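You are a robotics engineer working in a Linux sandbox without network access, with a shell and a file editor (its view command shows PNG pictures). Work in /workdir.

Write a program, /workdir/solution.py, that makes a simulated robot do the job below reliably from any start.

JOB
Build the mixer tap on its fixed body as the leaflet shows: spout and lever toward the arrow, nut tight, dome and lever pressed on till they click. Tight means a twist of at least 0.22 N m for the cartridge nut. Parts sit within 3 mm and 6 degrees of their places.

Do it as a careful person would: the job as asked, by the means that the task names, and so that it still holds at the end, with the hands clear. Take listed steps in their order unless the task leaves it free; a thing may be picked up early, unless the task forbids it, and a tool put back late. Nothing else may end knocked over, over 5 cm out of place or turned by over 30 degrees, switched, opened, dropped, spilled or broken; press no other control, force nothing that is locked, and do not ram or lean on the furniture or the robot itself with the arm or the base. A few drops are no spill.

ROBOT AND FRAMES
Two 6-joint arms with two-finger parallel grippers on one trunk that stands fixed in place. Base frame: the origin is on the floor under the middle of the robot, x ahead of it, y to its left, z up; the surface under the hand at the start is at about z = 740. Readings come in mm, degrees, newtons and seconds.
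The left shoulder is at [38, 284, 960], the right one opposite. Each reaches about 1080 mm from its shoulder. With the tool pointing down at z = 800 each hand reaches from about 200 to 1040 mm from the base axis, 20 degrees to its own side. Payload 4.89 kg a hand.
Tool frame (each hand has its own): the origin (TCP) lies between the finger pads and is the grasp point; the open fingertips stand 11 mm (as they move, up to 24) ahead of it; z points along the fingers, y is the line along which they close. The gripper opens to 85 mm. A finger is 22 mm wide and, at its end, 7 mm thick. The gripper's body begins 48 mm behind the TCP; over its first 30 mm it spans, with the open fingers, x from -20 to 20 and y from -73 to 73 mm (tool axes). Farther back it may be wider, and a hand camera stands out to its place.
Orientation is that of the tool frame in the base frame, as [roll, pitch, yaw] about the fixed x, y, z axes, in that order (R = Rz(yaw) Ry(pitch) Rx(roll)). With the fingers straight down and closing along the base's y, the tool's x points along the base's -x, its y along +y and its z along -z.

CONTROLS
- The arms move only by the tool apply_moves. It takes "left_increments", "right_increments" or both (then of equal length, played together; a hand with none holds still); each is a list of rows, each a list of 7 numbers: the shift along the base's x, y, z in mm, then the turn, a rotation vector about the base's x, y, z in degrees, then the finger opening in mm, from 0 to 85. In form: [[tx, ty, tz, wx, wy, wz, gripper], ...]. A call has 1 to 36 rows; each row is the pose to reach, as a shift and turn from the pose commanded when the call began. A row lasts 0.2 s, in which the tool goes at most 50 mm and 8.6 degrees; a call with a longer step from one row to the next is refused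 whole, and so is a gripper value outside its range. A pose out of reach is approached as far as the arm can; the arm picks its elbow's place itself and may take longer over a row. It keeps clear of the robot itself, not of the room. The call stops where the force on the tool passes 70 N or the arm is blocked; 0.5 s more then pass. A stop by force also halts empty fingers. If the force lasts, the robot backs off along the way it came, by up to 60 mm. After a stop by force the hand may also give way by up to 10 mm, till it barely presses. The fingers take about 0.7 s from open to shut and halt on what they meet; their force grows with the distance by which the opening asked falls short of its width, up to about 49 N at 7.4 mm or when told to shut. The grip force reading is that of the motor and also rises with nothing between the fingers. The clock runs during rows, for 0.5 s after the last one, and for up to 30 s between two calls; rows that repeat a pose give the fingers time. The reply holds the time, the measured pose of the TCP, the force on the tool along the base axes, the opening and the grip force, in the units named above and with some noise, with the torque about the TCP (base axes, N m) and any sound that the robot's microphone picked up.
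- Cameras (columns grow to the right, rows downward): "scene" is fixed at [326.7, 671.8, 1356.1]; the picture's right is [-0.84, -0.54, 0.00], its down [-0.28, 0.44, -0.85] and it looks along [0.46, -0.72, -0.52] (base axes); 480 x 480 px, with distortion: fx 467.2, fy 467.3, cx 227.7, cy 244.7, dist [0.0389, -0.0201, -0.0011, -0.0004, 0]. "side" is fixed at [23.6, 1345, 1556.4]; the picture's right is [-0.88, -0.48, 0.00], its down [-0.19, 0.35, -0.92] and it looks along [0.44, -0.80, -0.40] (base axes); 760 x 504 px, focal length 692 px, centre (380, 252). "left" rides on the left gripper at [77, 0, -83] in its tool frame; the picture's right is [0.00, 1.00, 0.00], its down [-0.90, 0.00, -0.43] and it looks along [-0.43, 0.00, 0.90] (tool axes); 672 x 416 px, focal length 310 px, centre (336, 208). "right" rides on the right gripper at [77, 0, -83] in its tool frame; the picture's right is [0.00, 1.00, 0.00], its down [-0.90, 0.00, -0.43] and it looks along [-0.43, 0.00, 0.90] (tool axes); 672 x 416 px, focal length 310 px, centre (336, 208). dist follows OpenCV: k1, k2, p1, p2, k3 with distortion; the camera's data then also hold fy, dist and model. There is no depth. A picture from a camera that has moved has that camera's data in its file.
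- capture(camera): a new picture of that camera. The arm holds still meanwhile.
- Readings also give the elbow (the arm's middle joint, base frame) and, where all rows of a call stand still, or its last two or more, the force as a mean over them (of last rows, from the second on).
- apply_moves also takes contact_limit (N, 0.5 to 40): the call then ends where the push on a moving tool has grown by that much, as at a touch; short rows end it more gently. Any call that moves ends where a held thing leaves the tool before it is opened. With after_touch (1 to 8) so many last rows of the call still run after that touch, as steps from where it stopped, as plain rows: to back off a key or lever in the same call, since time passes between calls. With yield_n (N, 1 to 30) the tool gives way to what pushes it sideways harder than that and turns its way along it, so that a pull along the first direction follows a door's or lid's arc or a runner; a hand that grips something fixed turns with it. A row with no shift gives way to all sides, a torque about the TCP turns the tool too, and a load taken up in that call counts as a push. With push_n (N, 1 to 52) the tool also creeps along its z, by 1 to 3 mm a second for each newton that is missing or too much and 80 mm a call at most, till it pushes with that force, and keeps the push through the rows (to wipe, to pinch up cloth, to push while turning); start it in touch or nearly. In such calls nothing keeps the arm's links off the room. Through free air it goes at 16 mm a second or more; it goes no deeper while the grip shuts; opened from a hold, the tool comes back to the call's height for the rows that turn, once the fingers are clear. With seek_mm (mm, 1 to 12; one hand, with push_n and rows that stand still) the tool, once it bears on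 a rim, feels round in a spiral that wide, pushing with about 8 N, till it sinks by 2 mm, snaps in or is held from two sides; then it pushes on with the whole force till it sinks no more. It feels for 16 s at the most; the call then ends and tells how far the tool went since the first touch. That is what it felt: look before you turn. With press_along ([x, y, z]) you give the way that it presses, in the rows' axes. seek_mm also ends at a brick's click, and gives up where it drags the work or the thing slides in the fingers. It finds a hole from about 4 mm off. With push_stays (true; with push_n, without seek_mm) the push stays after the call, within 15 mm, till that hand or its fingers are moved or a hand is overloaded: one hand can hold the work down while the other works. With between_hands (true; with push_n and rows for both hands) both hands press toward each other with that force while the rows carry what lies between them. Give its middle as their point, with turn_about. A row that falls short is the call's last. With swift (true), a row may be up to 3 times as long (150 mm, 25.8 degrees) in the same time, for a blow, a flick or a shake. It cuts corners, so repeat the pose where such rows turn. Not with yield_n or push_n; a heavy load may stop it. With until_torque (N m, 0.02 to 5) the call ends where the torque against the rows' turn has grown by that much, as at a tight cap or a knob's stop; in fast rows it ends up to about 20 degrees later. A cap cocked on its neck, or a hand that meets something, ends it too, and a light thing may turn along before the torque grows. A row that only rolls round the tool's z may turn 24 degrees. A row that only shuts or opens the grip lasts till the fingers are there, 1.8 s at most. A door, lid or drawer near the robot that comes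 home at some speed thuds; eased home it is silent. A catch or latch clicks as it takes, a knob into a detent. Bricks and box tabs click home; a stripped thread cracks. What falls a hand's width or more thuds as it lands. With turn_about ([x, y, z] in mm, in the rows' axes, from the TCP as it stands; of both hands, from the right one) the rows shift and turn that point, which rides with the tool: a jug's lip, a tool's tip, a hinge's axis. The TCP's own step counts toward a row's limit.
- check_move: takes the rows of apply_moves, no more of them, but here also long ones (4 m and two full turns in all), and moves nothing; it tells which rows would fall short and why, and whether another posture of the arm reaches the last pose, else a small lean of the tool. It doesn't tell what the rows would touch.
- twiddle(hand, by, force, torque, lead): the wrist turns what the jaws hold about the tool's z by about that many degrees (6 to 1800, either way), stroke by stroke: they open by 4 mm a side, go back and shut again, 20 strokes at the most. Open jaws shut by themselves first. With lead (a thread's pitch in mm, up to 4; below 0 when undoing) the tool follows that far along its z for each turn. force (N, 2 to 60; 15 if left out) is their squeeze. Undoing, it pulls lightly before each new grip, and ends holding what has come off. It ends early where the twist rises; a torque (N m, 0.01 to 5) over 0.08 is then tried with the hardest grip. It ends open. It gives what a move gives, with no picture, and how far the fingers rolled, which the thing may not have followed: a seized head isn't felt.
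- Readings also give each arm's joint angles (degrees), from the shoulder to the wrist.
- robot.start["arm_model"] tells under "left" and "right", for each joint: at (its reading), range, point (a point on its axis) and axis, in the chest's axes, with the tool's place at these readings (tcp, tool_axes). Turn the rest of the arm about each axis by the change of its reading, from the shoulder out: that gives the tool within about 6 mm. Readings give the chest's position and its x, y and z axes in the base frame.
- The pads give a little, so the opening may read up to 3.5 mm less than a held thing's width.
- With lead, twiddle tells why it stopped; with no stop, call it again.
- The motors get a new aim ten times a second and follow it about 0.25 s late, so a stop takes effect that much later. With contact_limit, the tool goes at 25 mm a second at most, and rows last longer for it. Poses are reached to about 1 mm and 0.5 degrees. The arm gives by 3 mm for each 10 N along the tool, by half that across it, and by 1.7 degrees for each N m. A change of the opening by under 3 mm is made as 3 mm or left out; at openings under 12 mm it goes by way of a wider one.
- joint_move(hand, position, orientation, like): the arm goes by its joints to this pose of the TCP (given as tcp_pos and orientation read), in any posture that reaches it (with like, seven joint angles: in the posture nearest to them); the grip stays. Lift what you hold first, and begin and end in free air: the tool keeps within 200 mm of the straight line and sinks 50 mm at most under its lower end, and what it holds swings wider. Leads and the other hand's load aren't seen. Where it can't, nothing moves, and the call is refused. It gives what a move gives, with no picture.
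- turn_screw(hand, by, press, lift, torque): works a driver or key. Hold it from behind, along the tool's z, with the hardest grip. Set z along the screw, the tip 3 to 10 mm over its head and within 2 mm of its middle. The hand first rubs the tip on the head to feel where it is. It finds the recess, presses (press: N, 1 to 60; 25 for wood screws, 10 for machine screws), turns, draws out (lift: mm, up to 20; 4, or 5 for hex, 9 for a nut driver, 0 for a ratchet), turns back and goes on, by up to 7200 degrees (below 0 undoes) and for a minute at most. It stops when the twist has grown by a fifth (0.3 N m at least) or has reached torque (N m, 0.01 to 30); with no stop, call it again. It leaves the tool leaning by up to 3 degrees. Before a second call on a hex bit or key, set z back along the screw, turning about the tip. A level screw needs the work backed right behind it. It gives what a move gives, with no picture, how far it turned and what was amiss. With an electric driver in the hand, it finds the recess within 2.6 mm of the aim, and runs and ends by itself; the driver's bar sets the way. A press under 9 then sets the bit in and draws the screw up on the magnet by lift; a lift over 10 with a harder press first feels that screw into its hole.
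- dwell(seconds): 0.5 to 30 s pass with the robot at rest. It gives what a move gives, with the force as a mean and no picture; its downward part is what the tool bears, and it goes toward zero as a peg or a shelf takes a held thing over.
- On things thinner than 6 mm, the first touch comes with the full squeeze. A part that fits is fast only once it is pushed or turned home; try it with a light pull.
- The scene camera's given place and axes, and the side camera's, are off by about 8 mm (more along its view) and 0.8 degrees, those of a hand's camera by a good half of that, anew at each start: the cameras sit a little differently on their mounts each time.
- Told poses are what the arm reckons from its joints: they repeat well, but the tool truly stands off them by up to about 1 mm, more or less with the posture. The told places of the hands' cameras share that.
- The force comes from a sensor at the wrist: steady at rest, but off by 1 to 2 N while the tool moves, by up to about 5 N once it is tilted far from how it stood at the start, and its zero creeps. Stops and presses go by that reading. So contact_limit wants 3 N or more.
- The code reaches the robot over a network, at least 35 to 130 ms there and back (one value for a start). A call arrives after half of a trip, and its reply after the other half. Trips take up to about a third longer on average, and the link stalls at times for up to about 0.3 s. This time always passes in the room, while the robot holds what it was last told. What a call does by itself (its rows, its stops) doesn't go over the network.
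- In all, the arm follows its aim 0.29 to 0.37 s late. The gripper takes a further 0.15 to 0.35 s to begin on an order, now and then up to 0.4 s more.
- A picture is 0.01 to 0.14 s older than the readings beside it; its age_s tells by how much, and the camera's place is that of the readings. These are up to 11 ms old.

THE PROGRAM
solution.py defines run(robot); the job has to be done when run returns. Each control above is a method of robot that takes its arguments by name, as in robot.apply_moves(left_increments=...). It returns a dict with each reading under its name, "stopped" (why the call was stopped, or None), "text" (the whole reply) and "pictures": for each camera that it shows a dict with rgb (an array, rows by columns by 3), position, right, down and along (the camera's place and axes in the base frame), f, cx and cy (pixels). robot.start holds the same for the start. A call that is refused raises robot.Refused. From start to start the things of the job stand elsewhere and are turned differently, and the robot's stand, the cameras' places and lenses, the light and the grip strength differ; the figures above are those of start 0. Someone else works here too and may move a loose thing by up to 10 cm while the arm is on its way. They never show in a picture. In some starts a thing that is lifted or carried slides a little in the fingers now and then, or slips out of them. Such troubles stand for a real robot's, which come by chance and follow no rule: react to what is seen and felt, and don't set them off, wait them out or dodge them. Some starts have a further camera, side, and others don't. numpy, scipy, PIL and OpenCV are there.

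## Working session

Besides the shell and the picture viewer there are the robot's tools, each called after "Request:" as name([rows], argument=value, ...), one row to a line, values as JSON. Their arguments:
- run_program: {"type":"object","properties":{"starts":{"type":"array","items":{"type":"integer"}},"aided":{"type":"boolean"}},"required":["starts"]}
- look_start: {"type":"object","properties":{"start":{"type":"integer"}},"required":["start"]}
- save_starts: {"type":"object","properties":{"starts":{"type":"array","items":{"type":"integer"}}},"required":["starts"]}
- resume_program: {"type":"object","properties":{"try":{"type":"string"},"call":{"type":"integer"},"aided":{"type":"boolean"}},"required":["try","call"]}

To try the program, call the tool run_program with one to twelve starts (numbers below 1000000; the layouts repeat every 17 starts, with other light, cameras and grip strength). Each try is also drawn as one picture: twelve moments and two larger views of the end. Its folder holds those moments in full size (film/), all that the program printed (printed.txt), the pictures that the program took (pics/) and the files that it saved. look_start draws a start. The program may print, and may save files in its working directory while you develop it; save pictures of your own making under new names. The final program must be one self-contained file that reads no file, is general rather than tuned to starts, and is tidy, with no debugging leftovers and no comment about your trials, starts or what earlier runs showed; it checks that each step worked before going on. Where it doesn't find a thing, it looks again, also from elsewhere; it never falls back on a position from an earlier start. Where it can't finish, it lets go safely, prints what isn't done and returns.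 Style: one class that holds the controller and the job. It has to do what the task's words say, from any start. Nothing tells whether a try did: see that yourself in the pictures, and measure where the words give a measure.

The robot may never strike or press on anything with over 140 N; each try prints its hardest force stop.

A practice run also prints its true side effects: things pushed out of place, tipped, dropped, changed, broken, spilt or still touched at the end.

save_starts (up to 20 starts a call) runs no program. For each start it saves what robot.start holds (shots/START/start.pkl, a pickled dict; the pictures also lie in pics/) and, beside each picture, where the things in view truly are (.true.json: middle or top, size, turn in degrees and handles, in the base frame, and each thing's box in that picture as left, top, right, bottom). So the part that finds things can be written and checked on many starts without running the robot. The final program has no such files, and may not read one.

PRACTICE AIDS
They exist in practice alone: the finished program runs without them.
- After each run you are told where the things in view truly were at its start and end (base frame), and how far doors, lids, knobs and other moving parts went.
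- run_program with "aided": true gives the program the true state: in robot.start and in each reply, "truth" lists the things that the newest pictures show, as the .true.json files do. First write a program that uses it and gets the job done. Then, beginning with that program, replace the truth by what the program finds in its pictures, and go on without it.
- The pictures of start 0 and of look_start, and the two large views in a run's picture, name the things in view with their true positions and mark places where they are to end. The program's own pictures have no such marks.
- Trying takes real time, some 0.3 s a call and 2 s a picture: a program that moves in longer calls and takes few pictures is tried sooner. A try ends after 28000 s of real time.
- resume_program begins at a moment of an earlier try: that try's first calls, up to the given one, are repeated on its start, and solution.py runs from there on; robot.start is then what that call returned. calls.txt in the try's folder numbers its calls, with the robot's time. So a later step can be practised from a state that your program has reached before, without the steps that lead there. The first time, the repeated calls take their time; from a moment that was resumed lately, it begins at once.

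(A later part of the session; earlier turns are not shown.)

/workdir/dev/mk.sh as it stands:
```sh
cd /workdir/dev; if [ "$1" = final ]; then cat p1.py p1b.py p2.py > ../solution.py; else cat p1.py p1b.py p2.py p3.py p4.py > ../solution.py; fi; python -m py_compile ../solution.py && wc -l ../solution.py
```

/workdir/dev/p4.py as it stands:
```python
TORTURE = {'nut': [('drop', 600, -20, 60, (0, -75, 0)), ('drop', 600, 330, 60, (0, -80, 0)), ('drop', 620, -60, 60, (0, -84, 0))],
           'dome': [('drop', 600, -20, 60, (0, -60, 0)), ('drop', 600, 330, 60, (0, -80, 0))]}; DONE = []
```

```bash
cd /workdir/dev; cat p2.py | head -330
```

```text
class TapBuilder:
    """The robot's controls, what is known of the table, and the steps of the job.

    A part is loose (at a measured pose), held (at the pose in_hand in the tool's frame) or built (at its seat).
    A step that does not work out raises an error, upon which the table is surveyed anew.
    """

    ATTEMPTS = 7

    def __init__(self, robot):
        self.robot, self.state = robot, robot.start
        self.opening, self.skew = dict.fromkeys(SIDE, 85.), dict.fromkeys(SIDE, np.zeros(6))
        self.mount, self.wood = {}, dict.fromkeys(SIDE, 0.)
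        self.body, self.fixtures, self.loose, self.built, self.done = None, {}, {}, {}, []
        self.holder = self.held = self.held_width = self.in_hand = None
        self.doubted, self.troubles, self.fast = collections.defaultdict(list), 0, False

    # Controls

    def call(self, control, **arguments):
        """Runs a control and tells whether it ran to its end."""
        self.state = getattr(self.robot, control)(**arguments)
        self.fast |= any(word in str(self.state.get('heard')) for word in ('snap', 'click'))
        if self.holder and self.width(self.holder) < self.held_width - 3.5:
            name, self.holder, self.held = self.held, None, None
            raise RuntimeError(f'the {name} left the fingers')
        return not self.state['stopped']

    def rows(self, hand, steps, **options):
        rows = [[*map(float, step), float(self.opening[hand])] for step in steps]
        return self.call('apply_moves', **{hand + '_increments': rows}, **options)

    def tool(self, hand):
        axes = Rotation.from_euler('xyz', self.state[hand + '_orientation'], degrees=True).as_matrix()
        return nudged(pose(self.state[hand + '_tcp_pos'], axes), self.skew[hand])

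    def width(self, hand):
        return self.state[hand + '_gripper_width']

    def force(self, hand):
        self.rows(hand, np.zeros((3, 6)))
        return np.array(self.state[hand + '_force'])

    def grip(self, hand, opening):
        if abs(opening - self.opening[hand]) > 1:
            self.opening[hand] = np.clip(opening, 0, 85)
            self.rows(hand, np.zeros((3, 6)))

    def release(self):
        hand, self.holder, self.held = self.holder, None, None
        self.grip(hand, self.held_width + 16)

    def shift(self, hand, step, pace=10., **options):
        """A short straight move, by a shift or a shift and turn, at so many mm a row."""
        step = np.r_[step, 0, 0, 0][:6]
        count = int(min(max(size(step[:3]) / pace, size(step[3:]) / 5), 34)) + 1
        return self.rows(hand, [step * min(k / count, 1) for k in range(1, count + 2)], **options)

    def push(self, force, rows=10):
        """Pushes along the left tool's z, and tells how far it sank."""
        before = self.tool('left')[2, 3]
        self.rows('left', np.zeros((rows, 6)), push_n=force)
        return before - self.tool('left')[2, 3]

    def look(self, hand):
        picture = self.robot.capture(camera=hand)['pictures'][hand]
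        U, _, V = np.linalg.svd(np.array([picture[axis] for axis in ('right', 'down', 'along')]).T)
        tool = pose(picture['position'], U @ V) @ inv(CAMERA)
        self.skew[hand] = self.skew[hand] + step_to(self.tool(hand), tool)
        view = dict(tool=tool, f=picture['f'], centre=np.array([picture['cx'], picture['cy']]) - .5,
                    image=np.sqrt(picture['rgb'].astype(np.float32) / 255 + .02), hues=hues(picture['rgb']),
                    fingers=moved(fingers(self.width(hand)), tool))
        return self.developed(hand, view)

    def developed(self, hand, view, margin=5):
        colours = colour_maps(view['hues'] - self.wood[hand])
        return masked(dict(view, T=view['tool'] @ self.mount.get(hand, CAMERA), colours=colours), margin)

    # Moving about

    def scene(self, without=None):
        """Everything that stands on the table."""
        parts = [moved(PARTS[name].shape, T) for name, T in [*self.loose.items(), *self.built.items()]
                 if name not in (without, self.held)]
        return sum([*self.fixtures.values(), *parts], [])

    def travel(self, hand, goal):
        """Goes to a tool pose, or as far above it as keeps the hand and its load clear of the scene."""
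        points = np.vstack(hand_skin(round(self.width(hand))))
        if self.holder == hand:
            points = np.vstack([points, place(self.in_hand, skin(PARTS[self.held].shape, 3))])
        heights = np.maximum(widened(height_map(self.scene()), 14), 780 if self.holder else 815)
        wide = widened(heights, 40)
        path = route(hand, self.tool(hand), goal, 25)
        need = np.array([T[2, 3] + max(0, 12 - gap_under(place(T, points), heights),
                                       60 - gap_under(posture(hand, T)[2], wide)) for T in path])
        apart = np.abs(np.arange(len(path)) - np.arange(len(path))[:, None])
        levels = (need - 20 * np.maximum(apart - 1, 0)).max(1)
        lift = levels[0] - path[0][2, 3]
        if lift > 3 and not self.shift(hand, lift * Z):
            raise RuntimeError(f'the {hand} hand was stopped as it rose')
        start, path = self.tool(hand), [raised(T, z - T[2, 3]) for T, z in zip(path, levels)][1:]
        path += [raised(path[-1], z - levels[-1]) for z in np.linspace(levels[-1], need[-1], 3)]
        while path:
            stretch, path = path[:20], path[20:]
            if not self.rows(hand, [step_to(start, T) for T in stretch]):
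                raise RuntimeError(f'the {hand} hand was stopped on its way')
            start = stretch[-1]

    def creep(self, hand, goal):
        """Goes gently and straight to a tool pose nearby."""
        step = step_to(self.tool(hand), goal)
        if size(step[:2]) > 40 or size(step[3:]) > 20:
            raise RuntimeError(f'the {hand} hand did not get to its place')
        if size(step[:3]) > .8 or size(step[3:]) > 1:
            self.shift(hand, step, 5, contact_limit=6)
        if size(step_to(self.tool(hand), goal)[:3]) > 3:
            raise RuntimeError(f'the {hand} hand met something')

    def back_off(self, hand):
        self.shift(hand, step_to(self.tool(hand), self.tool(hand) @ BACK))

    def park(self, hand):
        if size(self.tool(hand)[:3, 3] - PARKED[hand]) > 20:
            self.travel(hand, pointing_down(PARKED[hand]))

    def use(self, hand, opening):
        """Gets the other hand out of the way, and opens this one in free air."""
        self.park('left' if hand == 'right' else 'right')
        if abs(opening - self.opening[hand]) > 1:
            self.travel(hand, self.tool(hand))
            self.grip(hand, opening)

    # Looking

    def survey(self, hand, offset):
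        """Views of the table from all round. The first good set also calibrates the camera."""
        self.use(hand, 85)
        views = []
        for x, y, z, yaw, lean in SURVEY[hand]:
            self.travel(hand, pointing_down(offset + (x, y, z), yaw, lean))
            views.append(self.look(hand))
        if hand not in self.mount:
            mount, mismatch = calibrate([self.developed(hand, view, 24) for view in views], CAMERA)
            if mismatch > 1:
                raise RuntimeError(f'the {hand} camera could not be calibrated')
            self.mount[hand] = mount
            self.wood[hand] = np.median([view['hues'][10:240:4, 100:570:4] for view in views], (0, 1, 2))
        return [self.developed(hand, view) for view in views]

    def map_table(self):
        """Finds the fixtures and the parts that are not done, each time from somewhat other places."""
        offset = turn(140 * self.troubles * Z) @ (25, 0, 20) * (self.troubles > 0)
        views = self.survey('right', offset) + self.survey('left', offset)
        slices = sliced(views)
        if not self.built:
            self.body = find_body(views, slices)
        peg = candidates(views, slices, PEG, [(pose(TABLE * Z), CELLS)], range(0, 360, 5))[0][1]
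        self.fixtures.update(block=moved(BLOCK + BRACKETS, self.body), body=moved(BODY, self.body),
                             peg=moved(PEG, peg), leaflet=moved(LEAFLET, find_leaflet(views, slices)))
        self.find_parts(views, slices)
        rings = np.array([T[:3, 3] for name, T in self.loose.items() if 'ring' in name and abs(T[2, 3] - RAILS) < 1.5])
        if len(rings) > 1 and 'rest' not in self.fixtures:
            along = np.linalg.svd(rings - rings.mean(0))[2][0]
            self.fixtures['rest'] = moved(REST, pose(rings.mean(0), turn(heading(along) * Z)))

    def find_parts(self, views, slices):
        """Looks for the parts as they are laid out, and for those that are missing or gave trouble in any lie.
        Of two like rings the later one is served first, since the earlier one may be on the tap."""
        def offers(name, found, share):
            return [(share * merit * .7 ** sum(size(at - T[:3, 3]) < 15 for at in self.doubted[name]), name, T)
                    for merit, T in found]

        names, fixtures = [name for name in PARTS if name not in self.done][::-1], sum(self.fixtures.values(), [])
        mounted = sum([moved(PARTS[name].shape, self.built[name]) for name in self.done], [])
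        solids = fixtures + mounted
        offered = sum([offers(name, find_upright(views, slices, PARTS[name], fixtures), 1) for name in names], [])
        upright = assign(offered, solids, self.body, SURE)
        if names[-1] not in upright:
            offered += offers(names[-1], find_lodged(views, slices, PARTS[names[-1]], self.body), 1)
        for name in names:
            if name not in upright or self.troubles and name == names[-1]:
                others = sum([moved(PARTS[other].shape, T) for other, T in upright.items() if other != name], mounted)
                offered += offers(name, find_fallen(views, slices, PARTS[name], fixtures, others), .85)
        self.loose = assign(offered, solids, self.body, LIKELY)
        for name in assign(offered, solids, self.body, SURE):
            self.built.pop(name, None)

    def track(self, name, views, spins=(0,)):
        """Measures a loose part again from close by, where it was or else a little way off."""
        last = self.loose[name]
        slack = FIRM if name == 'spout' or tilt_of(last) > 1 else FLAT
        for span, least in (((0,), .35), ((-12, -6, 0, 6, 12), .45)):
            steps = [(x, y, 0, *spin * last[:3, 2]) for x, y, spin in itertools.product(span, span, spins)]
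            T, quality = best_fit(views, PARTS[name].shape, last, steps, slack, self.scene(name), (9, 6, 4, 2.5, 1.5))
            if quality > least:
                self.loose[name] = T
                return
        self.doubted[name].append(last[:3, 3])
        raise RuntimeError(f'the {name} is not where it was seen')

    def find_lug(self):
        """Looks at each side of the cartridge in turn, to tell which one has the lug."""
        T, views = self.loose['cartridge'], []
        bearing = posture('left', pointing_down(T[:3, 3]))[0]
        self.use('left', PARTS['cartridge'].width + 20)
        for roll in sorted(wrap(heading(T[:3, 0]) - bearing + np.arange(4) * 90)):
            self.travel('left', pointing_down(T[:3, 3] + 105 * Z, bearing + np.clip(roll, -ROLL, ROLL)))
            views.append(self.look('left'))
        self.track('cartridge', views)
        sides = [self.loose['cartridge'] @ pose(axes=turn(yaw * Z)) for yaw in (0, 90, 180, 270)]
        evidence = [lug_evidence(max(views, key=lambda view: local(T, view['T'][:3, 3])[0]), T) for T in sides]
        if max(evidence) < .08:
            raise RuntimeError("the cartridge's lug was not seen")
        self.loose['cartridge'] = sides[np.argmax(evidence)]

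    def measure_hold(self, view):
        """Measures how the part lies in the fingers, and tells whether the view showed it.
        The more it would have to have turned in them, the better that has to fit."""
        to_tool = inv(view['tool'])
        views = [dict(view, T=to_tool @ view['T'], tool=np.eye(4), fingers=moved(view['fingers'], to_tool))]
        shape, others = PARTS[self.held].shape, moved(self.scene(), to_tool)
        spin = .02 if self.held == 'cartridge' else 3
        T, quality = fit(views, shape, self.in_hand, (2, 1, .3, .02, .02, spin), others=others)
        bar = quality + .07
        for x, z, tilt in itertools.product((0,) if quality > .62 else (-1, 0, 1), repeat=3):
            start = nudged(self.in_hand, np.array([4 * x, 0, 4 * z, 0, 12 * tilt, 0]))
            slid, share = fit(views, shape, start, (2, 1, .3, .05, 3, spin), others=others)
            merit = share - .01 * abs(step_to(self.in_hand, slid)[4])
            if merit > bar:
                T, quality, bar = slid, share, merit
        if quality > .3:
            self.in_hand = T
        return quality > .3

    def measure_tap(self, views):
        """Measures where the tap's axis stands as the left hand sees it, past the part that it holds."""
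        shapes = {name: moved(PARTS[name].shape, self.built[name]) for name in self.done}
        inner = sum([shapes.pop(name, []) for name in ('cartridge', 'nut', 'dome')], [])
        views = [dict(view, fingers=view['fingers'] + moved(PARTS[self.held].shape, view['tool'] @ self.in_hand))
                 for view in views]
        T, quality = fit(views, BODY + moved(inner, inv(self.body)), self.body, (3, 3, .02, .01, .01, .01),
                         (4, 2.5, 1.5, 1.5), sum(shapes.values(), []))
        if quality > .25 and size(T[:3, 3] - self.body[:3, 3]) < 4:
            self.built = {name: T @ inv(self.body) @ seat for name, seat in self.built.items()}
            self.body = T

    def find_on_tap(self, name, lifts=(0,), spins=(0,)):
        """Looks at the tap, and gives the pose of a part on its axis and how well that fits."""
        if name == 'spout':
            tool, slack = self.built[name] @ pointing_down((110, 0, 150), 180), (1, 1, .02, .02, .02, 9)
        else:
            yaw, slack = (0, 20, -20)[self.troubles % 3], (.02, .02, 9, .02, .02, 9)
            tool = pointing_down(self.body[:3, 3] + turn(yaw * Z) @ (-45, 0, 130), yaw)
        self.use('left', 85)
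        self.travel('left', tool)
        steps = [(0, 0, lift, 0, 0, spin) for lift in lifts for spin in spins]
        return best_fit([self.look('left')], PARTS[name].shape, self.built[name], steps, slack, self.scene(name))

    # Taking and putting down

    def seat(self, name, in_hand=None):
        """The pose of a part on the tap. A round part is turned so that the hand stands at ease."""
        part = PARTS[name]
        if part.aim is not None:
            return self.body @ pose(part.seat * Z, turn(part.aim * Z))
        return pose(self.body[:3, 3] + part.seat * Z, turn(-yaw_of(inv(in_hand)) * Z))

    def plan_grip(self, name):
        """The best way to take a part: one from which it can be mounted directly, or else be set down well."""
        part, T, plans = PARTS[name], self.loose[name], []
        lies = lies_of(part, T)
        for cost, width, grip in part.grips:
            tool = T @ grip
            if lean_of(tool) > STEEPEST:
                continue
            cost += lean_of(tool) + abs(wrap(yaw_of(tool) - 50 * self.troubles)) / 40
            if (width == part.width and lean_of(grip) < 1 and lean_of(tool) < 28
                    and posture('left', self.seat(name, inv(grip)) @ grip)[1]):
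                plans.append(Plan(cost, 'left', width, tool, True))
            plans += [Plan(cost + 70 + extra, hand, width, tool, False)
                      for extra, _ in landings(lies, width, grip)[:1] for hand in SIDE]
        return roomiest(plans, self.scene(name), moved(part.shape, T))

    def hover(self, name):
        plan = self.plan_grip(name)
        self.use(plan.hand, plan.width + 20)
        self.travel(plan.hand, plan.tool @ BACK)
        return plan

    def take(self, name):
        """Grips a part, and tells whether it can be mounted from this grip."""
        spins = range(0, PARTS[name].period, 15) if name in ('cartridge', 'nut') else (0,)
        self.track(name, [self.look(self.hover(name).hand)], spins)
        if name == 'cartridge' and self.plan_grip(name).direct:
            self.find_lug()
        _, hand, width, tool, direct = self.hover(name)
        grip = inv(self.loose[name]) @ tool
        self.creep(hand, tool @ BACK)
        self.creep(hand, tool)
        self.track(name, [self.look(hand)])
        self.creep(hand, self.loose[name] @ grip)
        if 'ring' in name:
            self.reach_under(hand, name, width)
        self.grip(hand, width - (6 if 'ring' in name else 10))
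        if abs(self.width(hand) - width) > 3:
            self.doubted[name].append(self.loose[name][:3, 3])
            self.grip(hand, width + 20)
            raise RuntimeError(f'the fingers did not shut on the {name}')
        self.holder, self.held, self.held_width, self.in_hand = hand, name, self.width(hand), inv(grip)
        self.in_hand[[0, 2], 3] = local(self.tool(hand), self.loose.pop(name)[:3, 3])[[0, 2]]
        self.built.pop(name, None)
        return direct

    def reach_under(self, hand, name, width):
        """Takes the fingertips below a ring's foot, or down onto what it lies on, so that they cannot ride up it."""
        depth = place(self.tool(hand), hand_skin(width)[0])[:, 2].min() - self.loose[name][2, 3] + 3
        if depth > 1.5:
            self.grip(hand, width + 8)
            self.shift(hand, -depth * Z, 1, contact_limit=4)

    def put_down(self):
        """Sets the held part on a free place of the table in reach of the left hand, upright if the grip allows."""
        hand, name, part = self.holder, self.held, PARTS[self.held]
        self.travel(hand, self.tool(hand))
        self.measure_hold(self.look(hand))
        now, grip = self.tool(hand) @ self.in_hand, inv(self.in_hand)
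        lies = landings(lies_of(part, now), self.held_width, grip)[:2]
```

```bash
cd /workdir/dev; cat p2.py | tail -n +331; cat p3.py; cat t_parts.py
```

```text
        room = distance_transform_edt(height_map(self.scene() + moved(SPOUT, self.seat('spout'))) <= TABLE) * CELL
        points, plans = skin(part.shape, 12), []
        places = itertools.product(range(460, 721, 20), range(-180, 421, 20), range(0, 360, 30))
        for (cost, lie), (x, y, yaw) in itertools.product(lies, places):
            T = pose((x, y, 0), turn(yaw * Z)) @ lie
            spots, step = place(T, points), step_to(now, T)
            free = min(room[cell_of(spots)].min(), 75)
            if free > 25 and np.hypot(x - 60, y - 420) < 860 and spots[:, 0].min() > 420:
                cost += size(step[:3]) / 20 + size(step[3:]) / 10 - free
                plans.append(Plan(cost, hand, self.held_width, T @ grip, False))
        tool = roomiest(plans, self.scene()).tool
        self.travel(hand, tool)
        self.touch_down(hand, tool)
        self.loose[name] = raised(tool, TABLE - place(tool @ self.in_hand, points)[:, 2].min()) @ self.in_hand
        self.built.pop(name, None)
        self.release()
        self.back_off(hand)

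    def touch_down(self, hand, tool):
        """Goes down from above a tool pose till it meets something at about that height."""
        if self.shift(hand, step_to(self.tool(hand), raised(tool, 8)), 5, contact_limit=5):
            self.shift(hand, -12 * Z, 1.5, contact_limit=4)

    def spout_hinders(self, name):
        """Whether a part lies close under the mounted spout, or the hands have no room to take it."""
        shadow = widened(height_map(moved(SPOUT[1:], self.built['spout'])), 35)
        with contextlib.suppress(RuntimeError):
            self.plan_grip(name)
            return gap_under(place(self.loose[name], skin(PARTS[name].shape, 6)), shadow) < -30
        return True

    def fetch(self, name):
        """Gets a part into the left hand, in a grip from which it can be mounted."""
        if name not in self.loose:
            raise RuntimeError(f'the {name} was not found')
        if 'spout' in self.done and self.spout_hinders(name):
            away = -np.copysign(50, local(self.seat('spout'), self.loose[name][:3, 3])[1])
            if abs(away - self.spout_angle()) > 10:
                self.swing(away)
        for _ in range(4):
            if self.take(name):
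                return
            self.put_down()
        raise RuntimeError(f'the left hand cannot take the {name}')

    # Mounting

    def present(self, name, miss):
        """Holds the part over the tap and in line with it, but for a small miss along the tool's x."""
        def goal():
            return raised(self.seat(name, self.in_hand), 94 - PARTS[name].seat) @ inv(self.in_hand) @ pose(miss * X)

        views = []
        for aside in ((-40, 40, 0), (0, 0, 0)):
            self.travel('left', goal() @ pose(aside))
            views.append(self.look('left'))
            if not self.measure_hold(views[-1]) or lean_of(self.in_hand) > 5:
                raise RuntimeError(f'the {name} does not lie right in the fingers')
            self.measure_tap(views)
        self.shift('left', step_to(self.tool('left'), goal()) * (1, 1, 0, 1, 1, 1))

    def foot(self):
        """The height of the held part's foot over that of the body."""
        return (self.tool('left') @ self.in_hand)[2, 3] - self.body[2, 3]

    def way_left(self):
        """How far the held part has yet to go down till it bears, or till the hand can follow no farther."""
        part, height = PARTS[self.held], self.tool('left')[2, 3] - self.body[2, 3]
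        return min(self.foot() - part.seat - part.proud, height - tip(part.width) - part.seat - 1.5, height - 42)

    def lower(self):
        """Lowers the part, slowly till it is past the body's rim and giving way to what guides it.
        Tells whether it got there."""
        unloaded = self.force('left')
        for _ in range(10):
            if self.way_left() < 1:
                break
            depth, pace = (self.foot() - 74, 1.5) if self.foot() > 75 else (np.inf, 4)
            if self.shift('left', -min(depth, self.way_left()) * Z, pace, contact_limit=5) or self.way_left() < 1:
                continue
            before = self.way_left()
            self.shift('left', -3 * Z, 1)
            force = self.force('left') - unloaded
            if size(force[:2]) > 2.5:
                self.shift('left', .15 * force * (1, 1, 0))
            elif before - self.way_left() < .7:
                break
        seen = self.measure_hold(self.look('left'))
        T = self.tool('left') @ self.in_hand
        down = self.way_left() < (6 if self.foot() < 72 else 3)
        return seen and down and size(T[:2, 3] - self.body[:2, 3]) < 4.5 and tilt_of(T) < 8

    def put_on(self, name):
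        """Takes a part from the table and sets it on the tap."""
        self.fetch(name)
        self.built[name], self.fast = self.seat(name, self.in_hand), False
        for miss in (0, 1.2, -1.2):
            self.present(name, miss)
            if self.lower():
                break
        else:
            raise RuntimeError(f'the {name} does not go on')
        self.built[name] = self.seat(name, self.in_hand)
        if name == 'cartridge':
            self.push_home()
        if name != 'nut':
            self.release()

    def push_home(self):
        """Pushes the cartridge in till more force takes it no deeper."""
        force, seat = 16, PARTS['cartridge'].seat
        for _ in range(14):
            if self.push(force) < .5:
                if force > 50 or force > 25 and self.foot() < seat + 2:
                    break
                force = min(force + 9, 52)
        home = self.foot() < seat + 4
        self.shift('left', .3 * max(self.force('left')[2], 0) * Z)
        if not home:
            raise RuntimeError('the cartridge does not go home')

    def tighten(self):
        """Screws the nut down till the twist reaches the torque."""
        if not self.holder:
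            self.loose['nut'] = self.find_on_tap('nut', (0, 5), (0, 15))[0]
            self.take('nut')
            self.built['nut'] = self.seat('nut', self.in_hand)
        self.push(6, 4)
        self.holder = self.held = None
        for _ in range(4):
            self.call('twiddle', hand='left', by=900, force=20, torque=NUT_TORQUE, lead=NUT_LEAD)
            self.opening['left'], self.fast = self.width('left'), 'torque' in str(self.state['stopped'])
            if self.fast:
                return
        raise RuntimeError('the nut does not come tight')

    def press_on(self, name):
        """Presses the dome or the lever down with the fingertips till it clicks."""
        opening, top = PRESSED[name]
        self.use('left', opening)
        tool = pointing_down(self.built[name][:3, 3] + (top + tip(opening)) * Z, yaw_of(self.tool('left')))
        self.travel('left', tool)
        self.touch_down('left', tool)
        for force in (15, 24, 33, 42, 52, 52):
            self.push(force, 8)
            if self.fast:
                return self.back_off('left')
        raise RuntimeError(f'the {name} does not click')

    def spout_angle(self):
        return step_to(self.seat('spout'), self.built['spout'])[5]

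    def swing(self, angle):
        """Turns the mounted spout by its outlet, to this angle from the arrow."""
        spouts = [self.seat('spout') @ pose(axes=turn(a * Z)) for a in np.linspace(self.spout_angle(), angle, 24)]
        tools = [T @ SPOUT[2]['T'] @ pointing_down((72 + tip(28)) * Z, 180) for T in spouts]
        self.use('left', 50)
        self.travel('left', tools[0])
        self.creep('left', tools[0])
        self.grip('left', 28)
        self.rows('left', [step_to(self.tool('left'), T) for T in tools], contact_limit=20)
        self.built['spout'] = spouts[np.argmin([size((T - self.tool('left'))[:3, 3]) for T in tools])]
        self.grip('left', 50)

    def aim_spout(self):
        """Sees to it that the spout points toward the arrow."""
        for tolerance in (1, 1.5, 2, 3):
            T, quality = self.find_on_tap('spout', spins=(-3, 0, 3))
            if quality < .25:
                raise RuntimeError('the spout is not seen in its seat')
            self.built['spout'] = T
            if abs(self.spout_angle()) < tolerance:
                return
            self.swing(0)
        raise RuntimeError('the spout does not stay toward the arrow')

    def lies_on_tap(self, name):
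        """Whether a part that was last known over the tap has come to sit on it, ready to be made fast.
        If it stands proud or askew there, it counts as loose."""
        part = PARTS[name]
        lifts = (0,) if name == 'spout' else (0, 5, part.proud + 3)
        T, quality = self.find_on_tap(name, lifts, range(-60, 61, 6) if part.period == 360 else (0, 15))
        step = step_to(self.built[name], T)
        if quality < .38 and not self.fast:
            return False
        if not self.fast and (step[2] > (9 if name == 'nut' else 3.5) or name == 'lever' and abs(step[5]) > 4):
            self.loose[name] = T
            return False
        if name == 'spout':
            self.built[name] = T
        self.loose.pop(name, None)
        return True

    # The job

    def mount_part(self, name):
        if name not in self.built or not self.lies_on_tap(name):
            self.put_on(name)
        if name == 'nut' and not self.fast:
            self.tighten()
        if name in PRESSED and not self.fast:
            self.press_on(name)
        if name != 'spout':
            T, quality = self.find_on_tap(name, (0, 5))
            if quality < .25 or not -3 < T[2, 3] - self.built[name][2, 3] < 5:
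                raise RuntimeError(f'the {name} is not seen in its seat')
        if name in ('spout', 'lever') or 'spout' in self.done and abs(self.spout_angle()) > 3:
            self.aim_spout()

    def free_hands(self):
        """Sets down what is held, and draws leaning fingers back from what may be between them."""
        if self.holder:
            self.put_down()
        for hand in SIDE:
            if lean_of(self.tool(hand)) > 5:
                self.back_off(hand)

    def persist(self, name):
        """Mounts a part. After any trouble it frees the hands, looks over the table anew and tries again."""
        self.fast = False
        for attempt in range(self.ATTEMPTS):
            try:
                if attempt or not self.done:
                    self.free_hands()
                    self.map_table()
                self.mount_part(name)
                return True
            except Exception as trouble:
                print(f'Trouble with the {name}: {trouble}.')
                self.troubles += 1
        return False

    def stand_clear(self):
        """Lets go, at worst on whatever is below the hand, and parks both hands."""
        with contextlib.suppress(RuntimeError, self.robot.Refused):
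            self.free_hands()
            if 'spout' in self.done and abs(self.spout_angle()) > 3:
                self.aim_spout()
        with contextlib.suppress(RuntimeError, self.robot.Refused):
            if self.holder:
                self.shift(self.holder, -200 * Z, contact_limit=5)
                self.release()
        for hand in SIDE:
            with contextlib.suppress(RuntimeError, self.robot.Refused):
                self.park(hand)

    def build(self):
        for name in PARTS:
            if not self.persist(name):
                break
            self.done.append(name)
        self.stand_clear()
        left = [name for name in PARTS if name not in self.done]
        print('Not done: ' + ', '.join(left) + '.' if left else 'The tap is built.')


def run(robot):
    TapBuilder(robot).build()


# ---- development only ----
import pickle, time, sys, traceback
np.set_printoptions(suppress=True, linewidth=220, precision=2)
import builtins
OUT = open('log.txt', 'w')
def print(*a):
    builtins.print(*a, file=OUT, flush=True)
    if str(a[0]).startswith(('Trouble', 'Not', 'END', 'The tap', 'TORT', 'Traceback')): builtins.print(*a)
LOG = []; CUR = {'n': 0, 'b': None}
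def P(T): return f"({T[0,3]:.1f},{T[1,3]:.1f},{T[2,3]:.1f}|t{tilt_of(T):.1f} y{heading(T[:3,0]):.1f})"
def PT(T): return f"({T[0,3]:.1f},{T[1,3]:.1f},{T[2,3]:.1f}|l{lean_of(T):.1f} y{yaw_of(T):.1f})"
_fit = fit
def fit(views, shape, T, slack, reaches=(6, 4, 2.5, 1.5, 1.5), others=()):
    R, q = _fit(views, shape, T, slack, reaches, others)
    f = sys._getframe(1)
    while f.f_code.co_name in ('<listcomp>', 'best_fit'): f = f.f_back
    who = f.f_code.co_name
    if who not in ('candidates', 'find_body'):
        LOG.append(dict(who=who, views=[{k: v[k] for k in ('T', 'tool', 'f', 'centre', 'fingers', 'n', 'wood')} for v in views], shape=shape, T0=T, T=R, q=q, slack=slack, others=others, held=CUR['b'].held))
        CUR['fits'] = CUR.get('fits', []) + [(q, who, [v['n'] for v in views], step_to(T, R), R)]
    return R, q
def flush():
    F = CUR.pop('fits', [])
    if F:
        q, who, n, d, R = max(F, key=lambda f: f[0])
        if who == 'measure_hold': print(f'   hold x{len(F)} pic{n} stiff q{F[0][0]:.2f} d{F[0][3]} best q{q:.2f} d{d} -> {PT(CUR["b"].in_hand)}')
        else: print(f'   {who} x{len(F)} pic{n} q{q:.2f} d{d} -> {P(R)}')
_le = lug_evidence
def lug_evidence(*a):
    c = _le(*a); print(f'   lug {c:.2f}'); return c
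_ff, _fu, _fl = find_fallen, find_upright, find_lodged
def find_lodged(*a):
    c = _fl(*a); print('   lodged', *[f'{m:.2f}{P(T)}' for m, T in c[:3]]); return c
def find_fallen(*a):
    c = sorted(_ff(*a), key=lambda e: -e[0]); print('   fallen', [n for n in PARTS if PARTS[n] is a[2]], *[f'{m:.2f}{P(T)}' for m, T in c[:3]]); return c
def find_upright(*a):
    c = _fu(*a)
    if CUR['b'].troubles or c[0][0] < .45: print('   upright', [n for n in PARTS if PARTS[n] is a[2]], *[f'{m:.2f}{P(T)}' for m, T in c[:3]])
    return c
class Dev(TapBuilder):
    def look(self, hand):
        v = super().look(hand); CUR['n'] += 1; v['n'] = CUR['n']; return v
    def developed(self, hand, view, margin=5):
        return dict(super().developed(hand, view, margin), wood=self.wood[hand])
    def call(self, control, **a):
        hand = a.get('hand') or ('left' if 'left_increments' in a else 'right')
        try: return super().call(control, **a)
        except RuntimeError:
            print('   SLIP at', self.state[hand + '_tcp_pos']); raise
        finally:
            CUR['calls'] = CUR.get('calls', 0) + 1
            s = self.state; opt = {k: v for k, v in a.items() if not k.endswith('increments')}
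            if s['stopped'] or s.get('heard') or 'push_n' in opt or control != 'apply_moves':
                print(f"   [{CUR['calls'] + CUR['n']}] {hand} {opt} {s[hand+'_tcp_pos']} F{s[hand+'_force']} w{self.width(hand)} {s.get('heard') or ''} {s.get('fingers rolled','')} {(s['stopped'] or '')[:75]}")
    def find_parts(self, *a):
        if DONE and not self.built:
            self.done = list(DONE); self.built = {n: self.body @ pose(PARTS[n].seat * Z, turn((PARTS[n].aim or 0) * Z)) for n in DONE}
        return super().find_parts(*a)
    def persist(self, name):
        return name in DONE or super().persist(name)
    def build(self):
        for name in PARTS:
            if name in DONE: continue
            if not self.persist(name): break
            self.done.append(name)
        self.stand_clear(); print('Not done:', [n for n in PARTS if n not in self.done])
    def force(self, hand):
        f = super().force(hand); print('   force', f, 'z', self.state[hand + '_tcp_pos'][2]); return f
    def present(self, name, miss):
        if TORTURE.get(name):
            kind, *arg = TORTURE[name].pop(0); print('TORTURE', name, kind, arg)
            if kind == 'drop':   # x, y, height of the foot, turn of the part
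                T = pose((arg[0], arg[1], 740 + arg[2]), turn(arg[3]) @ self.seat(name, self.in_hand)[:3, :3])
                self.travel('left', T @ inv(self.in_hand))
            else:
                Dev0(self, name, miss)
                self.shift('left', (0, 0, arg[0], 0, 0, 0), 5, contact_limit=4)
                if arg[1]: self.shift('left', (0, 0, 0, 0, 0, arg[1]))
            self.release(); self.rows('left', np.zeros((5, 6)))
            raise RuntimeError('tortured')
        return Dev0(self, name, miss)
def wrapped(name):
    f = getattr(TapBuilder, name)
    def g(self, *a, **k):
        if name in ('take', 'put_down', 'present', 'map_table', 'press_on', 'swing', 'tighten', 'lies_on_tap'): print(f"{name} {a[:1]} [{CUR.get('calls', 0) + CUR['n']}] t={self.state['time_s']:.0f} cpu={time.process_time():.0f}")
        try: r = f(self, *a, **k)
        finally: flush()
        if name == 'plan_grip': print(f'   plan {r.hand} c{r.cost:.0f} w{r.width} {PT(r.tool)} direct={r.direct}')
        if name == 'lower': print(f'   lower {r} left {self.way_left():.1f} at {P(self.tool("left") @ self.in_hand)}')
        if name == 'take': print(f'   shut w{self.width(self.holder)} f{self.state[self.holder + "_grasp_force"]} F{self.state[self.holder + "_force"]}')
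        if name == 'put_down': print('   down', PT(self.tool('left')), PT(self.tool('right')), *[f'{k}{P(T)}' for k, T in list(self.loose.items())[-1:]])
        if name == 'find_on_tap': print(f'   ON TAP {a[0]} dz {r[0][2,3] - self.built[a[0]][2,3]:.1f} yaw {step_to(self.built[a[0]], r[0])[5]:.1f}')
        if name == 'map_table': print('   body', P(self.body), *[f'{k}{P(T)}' for k, T in self.loose.items()], list(self.built))
        return r
    return g
for _n in ('take', 'put_down', 'map_table', 'press_on', 'plan_grip', 'lower', 'find_on_tap', 'measure_hold', 'measure_tap', 'track', 'swing', 'tighten', 'lies_on_tap'): setattr(Dev, _n, wrapped(_n))
Dev0 = wrapped('present')
def run(robot):
    CUR['b'] = b = Dev(robot)
    try: b.build()
    except Exception: print(traceback.format_exc())
    finally:
        print(f"END t={b.state['time_s']:.0f} cpu={time.process_time():.0f} pics={CUR['n']} troubles={b.troubles}")
        pickle.dump(dict(log=LOG, mount=b.mount, wood=b.wood), open('log.pkl', 'wb'))
from t_plan import *
import t_map
def P(T): return f"({T[0,3]:.0f},{T[1,3]:.0f},{T[2,3]:.0f}|t{tilt_of(T):.0f} y{heading(T[:3,0]):.0f})"
_ff=find_fallen
import t_plan
def ff(views,slices,part,*a):
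    print('   fallen search', [n for n in PARTS if PARTS[n] is part]); return _ff(views,slices,part,*a)
t_plan.find_fallen=ff
for s in map(int,sys.argv[1:]):
    b=setup(s); true=b.loose; b.loose={}; del b.fixtures['rest']
    views,truth=t_map.load(s); t0=time.time(); slices=functools.cache(functools.partial(level_slice,views))
    b.find_parts(views,slices); o=[]
    for n in PARTS:
        if n not in b.loose: o.append(n+' MISSING'); continue
        d=min([step_to(true[m],b.loose[n]) for m in PARTS if PARTS[m].shape is PARTS[n].shape],key=lambda d:size(d[:3]))
        o.append(f"{n[:3]} {size(d[:3]):.1f}"+(f"/{size(d[3:]):.0f}" if n in('spout','lever') else ''))
    print(s,*o,f'{time.time()-t0:.0f}s',flush=True)
```

```bash
cd /workdir/dev; (timeout 560 python t_parts.py 0 1 2 3 4 5 6 7 8 > /tmp/pa.txt 2>&1 &) ; timeout 560 python t_parts.py 9 10 11 12 13 14 15 16 > /tmp/pb.txt 2>&1; sleep 15; cat /tmp/pa.txt /tmp/pb.txt
```

```text
0 bas 1.5 low 0.3 spo 1.0/1 upp 0.2 car 0.5 nut 0.4 dom 0.7 lev 0.6/0 54s
1 bas 1.3 low 1.9 spo 2.0/1 upp 1.3 car 0.1 nut 0.9 dom 0.0 lev 0.6/0 49s
2 bas 0.8 low 1.3 spo 1.3/1 upp 1.3 car 1.6 nut 1.6 dom 1.3 lev 1.3/0 50s
3 bas 1.1 low 1.1 spo 1.9/1 upp 1.0 car 1.1 nut 1.1 dom 1.5 lev 1.3/0 40s
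4 bas 0.4 low 0.4 spo 0.8/1 upp 0.9 car 0.3 nut 0.5 dom 0.2 lev 0.9/1 40s
5 bas 1.1 low 0.8 spo 0.9/0 upp 0.8 car 0.3 nut 1.0 dom 0.8 lev 0.8/0 49s
6 bas 0.2 low 1.1 spo 1.3/1 upp 1.3 car 0.4 nut 1.6 dom 1.0 lev 0.9/0 43s
7 bas 1.2 low 0.6 spo 2.1/1 upp 0.6 car 0.9 nut 1.3 dom 0.6 lev 1.1/0 45s
9 bas 1.1 low 0.9 spo 1.6/1 upp 0.7 car 0.9 nut 0.8 dom 0.5 lev 0.9/2 55s
10 bas 0.5 low 0.9 spo 5.4/2 upp 0.4 car 1.5 nut 0.6 dom 0.8 lev 3.6/0 48s
11 bas 1.1 low 1.1 spo 1.3/1 upp 1.1 car 1.0 nut 1.8 dom 1.4 lev 1.5/0 47s
12 bas 0.5 low 1.2 spo 1.2/2 upp 1.2 car 0.9 nut 0.9 dom 0.3 lev 1.2/0 40s
13 bas 0.3 low 0.9 spo 2.7/1 upp 0.5 car 1.2 nut 0.9 dom 1.7 lev 1.2/0 35s
14 bas 0.3 low 0.4 spo 2.4/1 upp 0.4 car 0.4 nut 2.6 dom 0.6 lev 2.1/0 44s
15 bas 1.2 low 0.7 spo 2.6/0 upp 1.5 car 1.5 nut 1.6 dom 1.1 lev 1.0/0 48s
16 bas 0.4 low 0.7 spo 1.7/1 upp 0.5 car 1.1 nut 0.8 dom 0.3 lev 1.6/0 46s
```

```bash
cd /workdir/dev; cat /tmp/pa.txt | tail -1; echo "TORTURE = {'nut': [('drop', 600, -20, 60, (0, -75, 0)), ('drop', 600, 330, 60, (0, -80, 0))]}; DONE = []" > p4.py; sh mk.sh
```

```text
7 bas 1.2 low 0.6 spo 2.1/1 upp 0.6 car 0.9 nut 1.3 dom 0.6 lev 1.1/0 45s
1472 ../solution.py
```

Request:
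run_program(starts=[82])

```text
start 82: the program ran to its end; ended at 1541 s after 649 calls; force stops 0; side effects: none; picture: runs/033_start82/film.png
truly, at the start (base frame, mm): base ring middle [668.0, -35.0, 765.0], turned -68.0 degrees; slip ring middle [700.0, -113.0, 763.0], turned -68.0 degrees; slip ring middle [732.0, -192.0, 763.0], turned -68.0 degrees; swivel spout middle [858.0, 493.0, 804.0], turned 176.0 degrees; tap cartridge middle [899.0, -4.0, 775.0], turned 103.0 degrees; cartridge nut middle [926.0, 115.0, 748.0], turned 172.0 degrees; dome cover middle [844.0, -134.0, 754.0], turned -6.0 degrees; tap lever middle [863.0, 328.0, 759.0], turned -168.0 degrees
truly, at the end (base frame, mm): base ring middle [775.0, 120.0, 782.0], turned 2.0 degrees; slip ring middle [775.0, 120.0, 842.0], turned -176.0 degrees; slip ring middle [775.0, 120.0, 788.0], turned -43.0 degrees; swivel spout middle [775.0, 200.0, 836.0], turned -90.0 degrees; tap cartridge middle [774.0, 120.0, 857.0], turned -90.0 degrees; cartridge nut middle [775.0, 120.0, 856.0], turned -138.0 degrees; dome cover middle [775.0, 120.0, 859.0], turned -171.0 degrees; tap lever middle [776.0, 164.0, 894.0], turned -90.0 degrees; spout peg middle [832.0, 495.0, 775.0], turned -94.0 degrees
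Trouble with the spout: the spout does not lie right in the fingers.
TORTURE nut drop [600, -20, 60, (0, -75, 0)]
Trouble with the nut: tortured.
TORTURE nut drop [600, 330, 60, (0, -80, 0)]
Trouble with the nut: tortured.
Not done: []
END t=1541 cpu=380 pics=148 troubles=3
```

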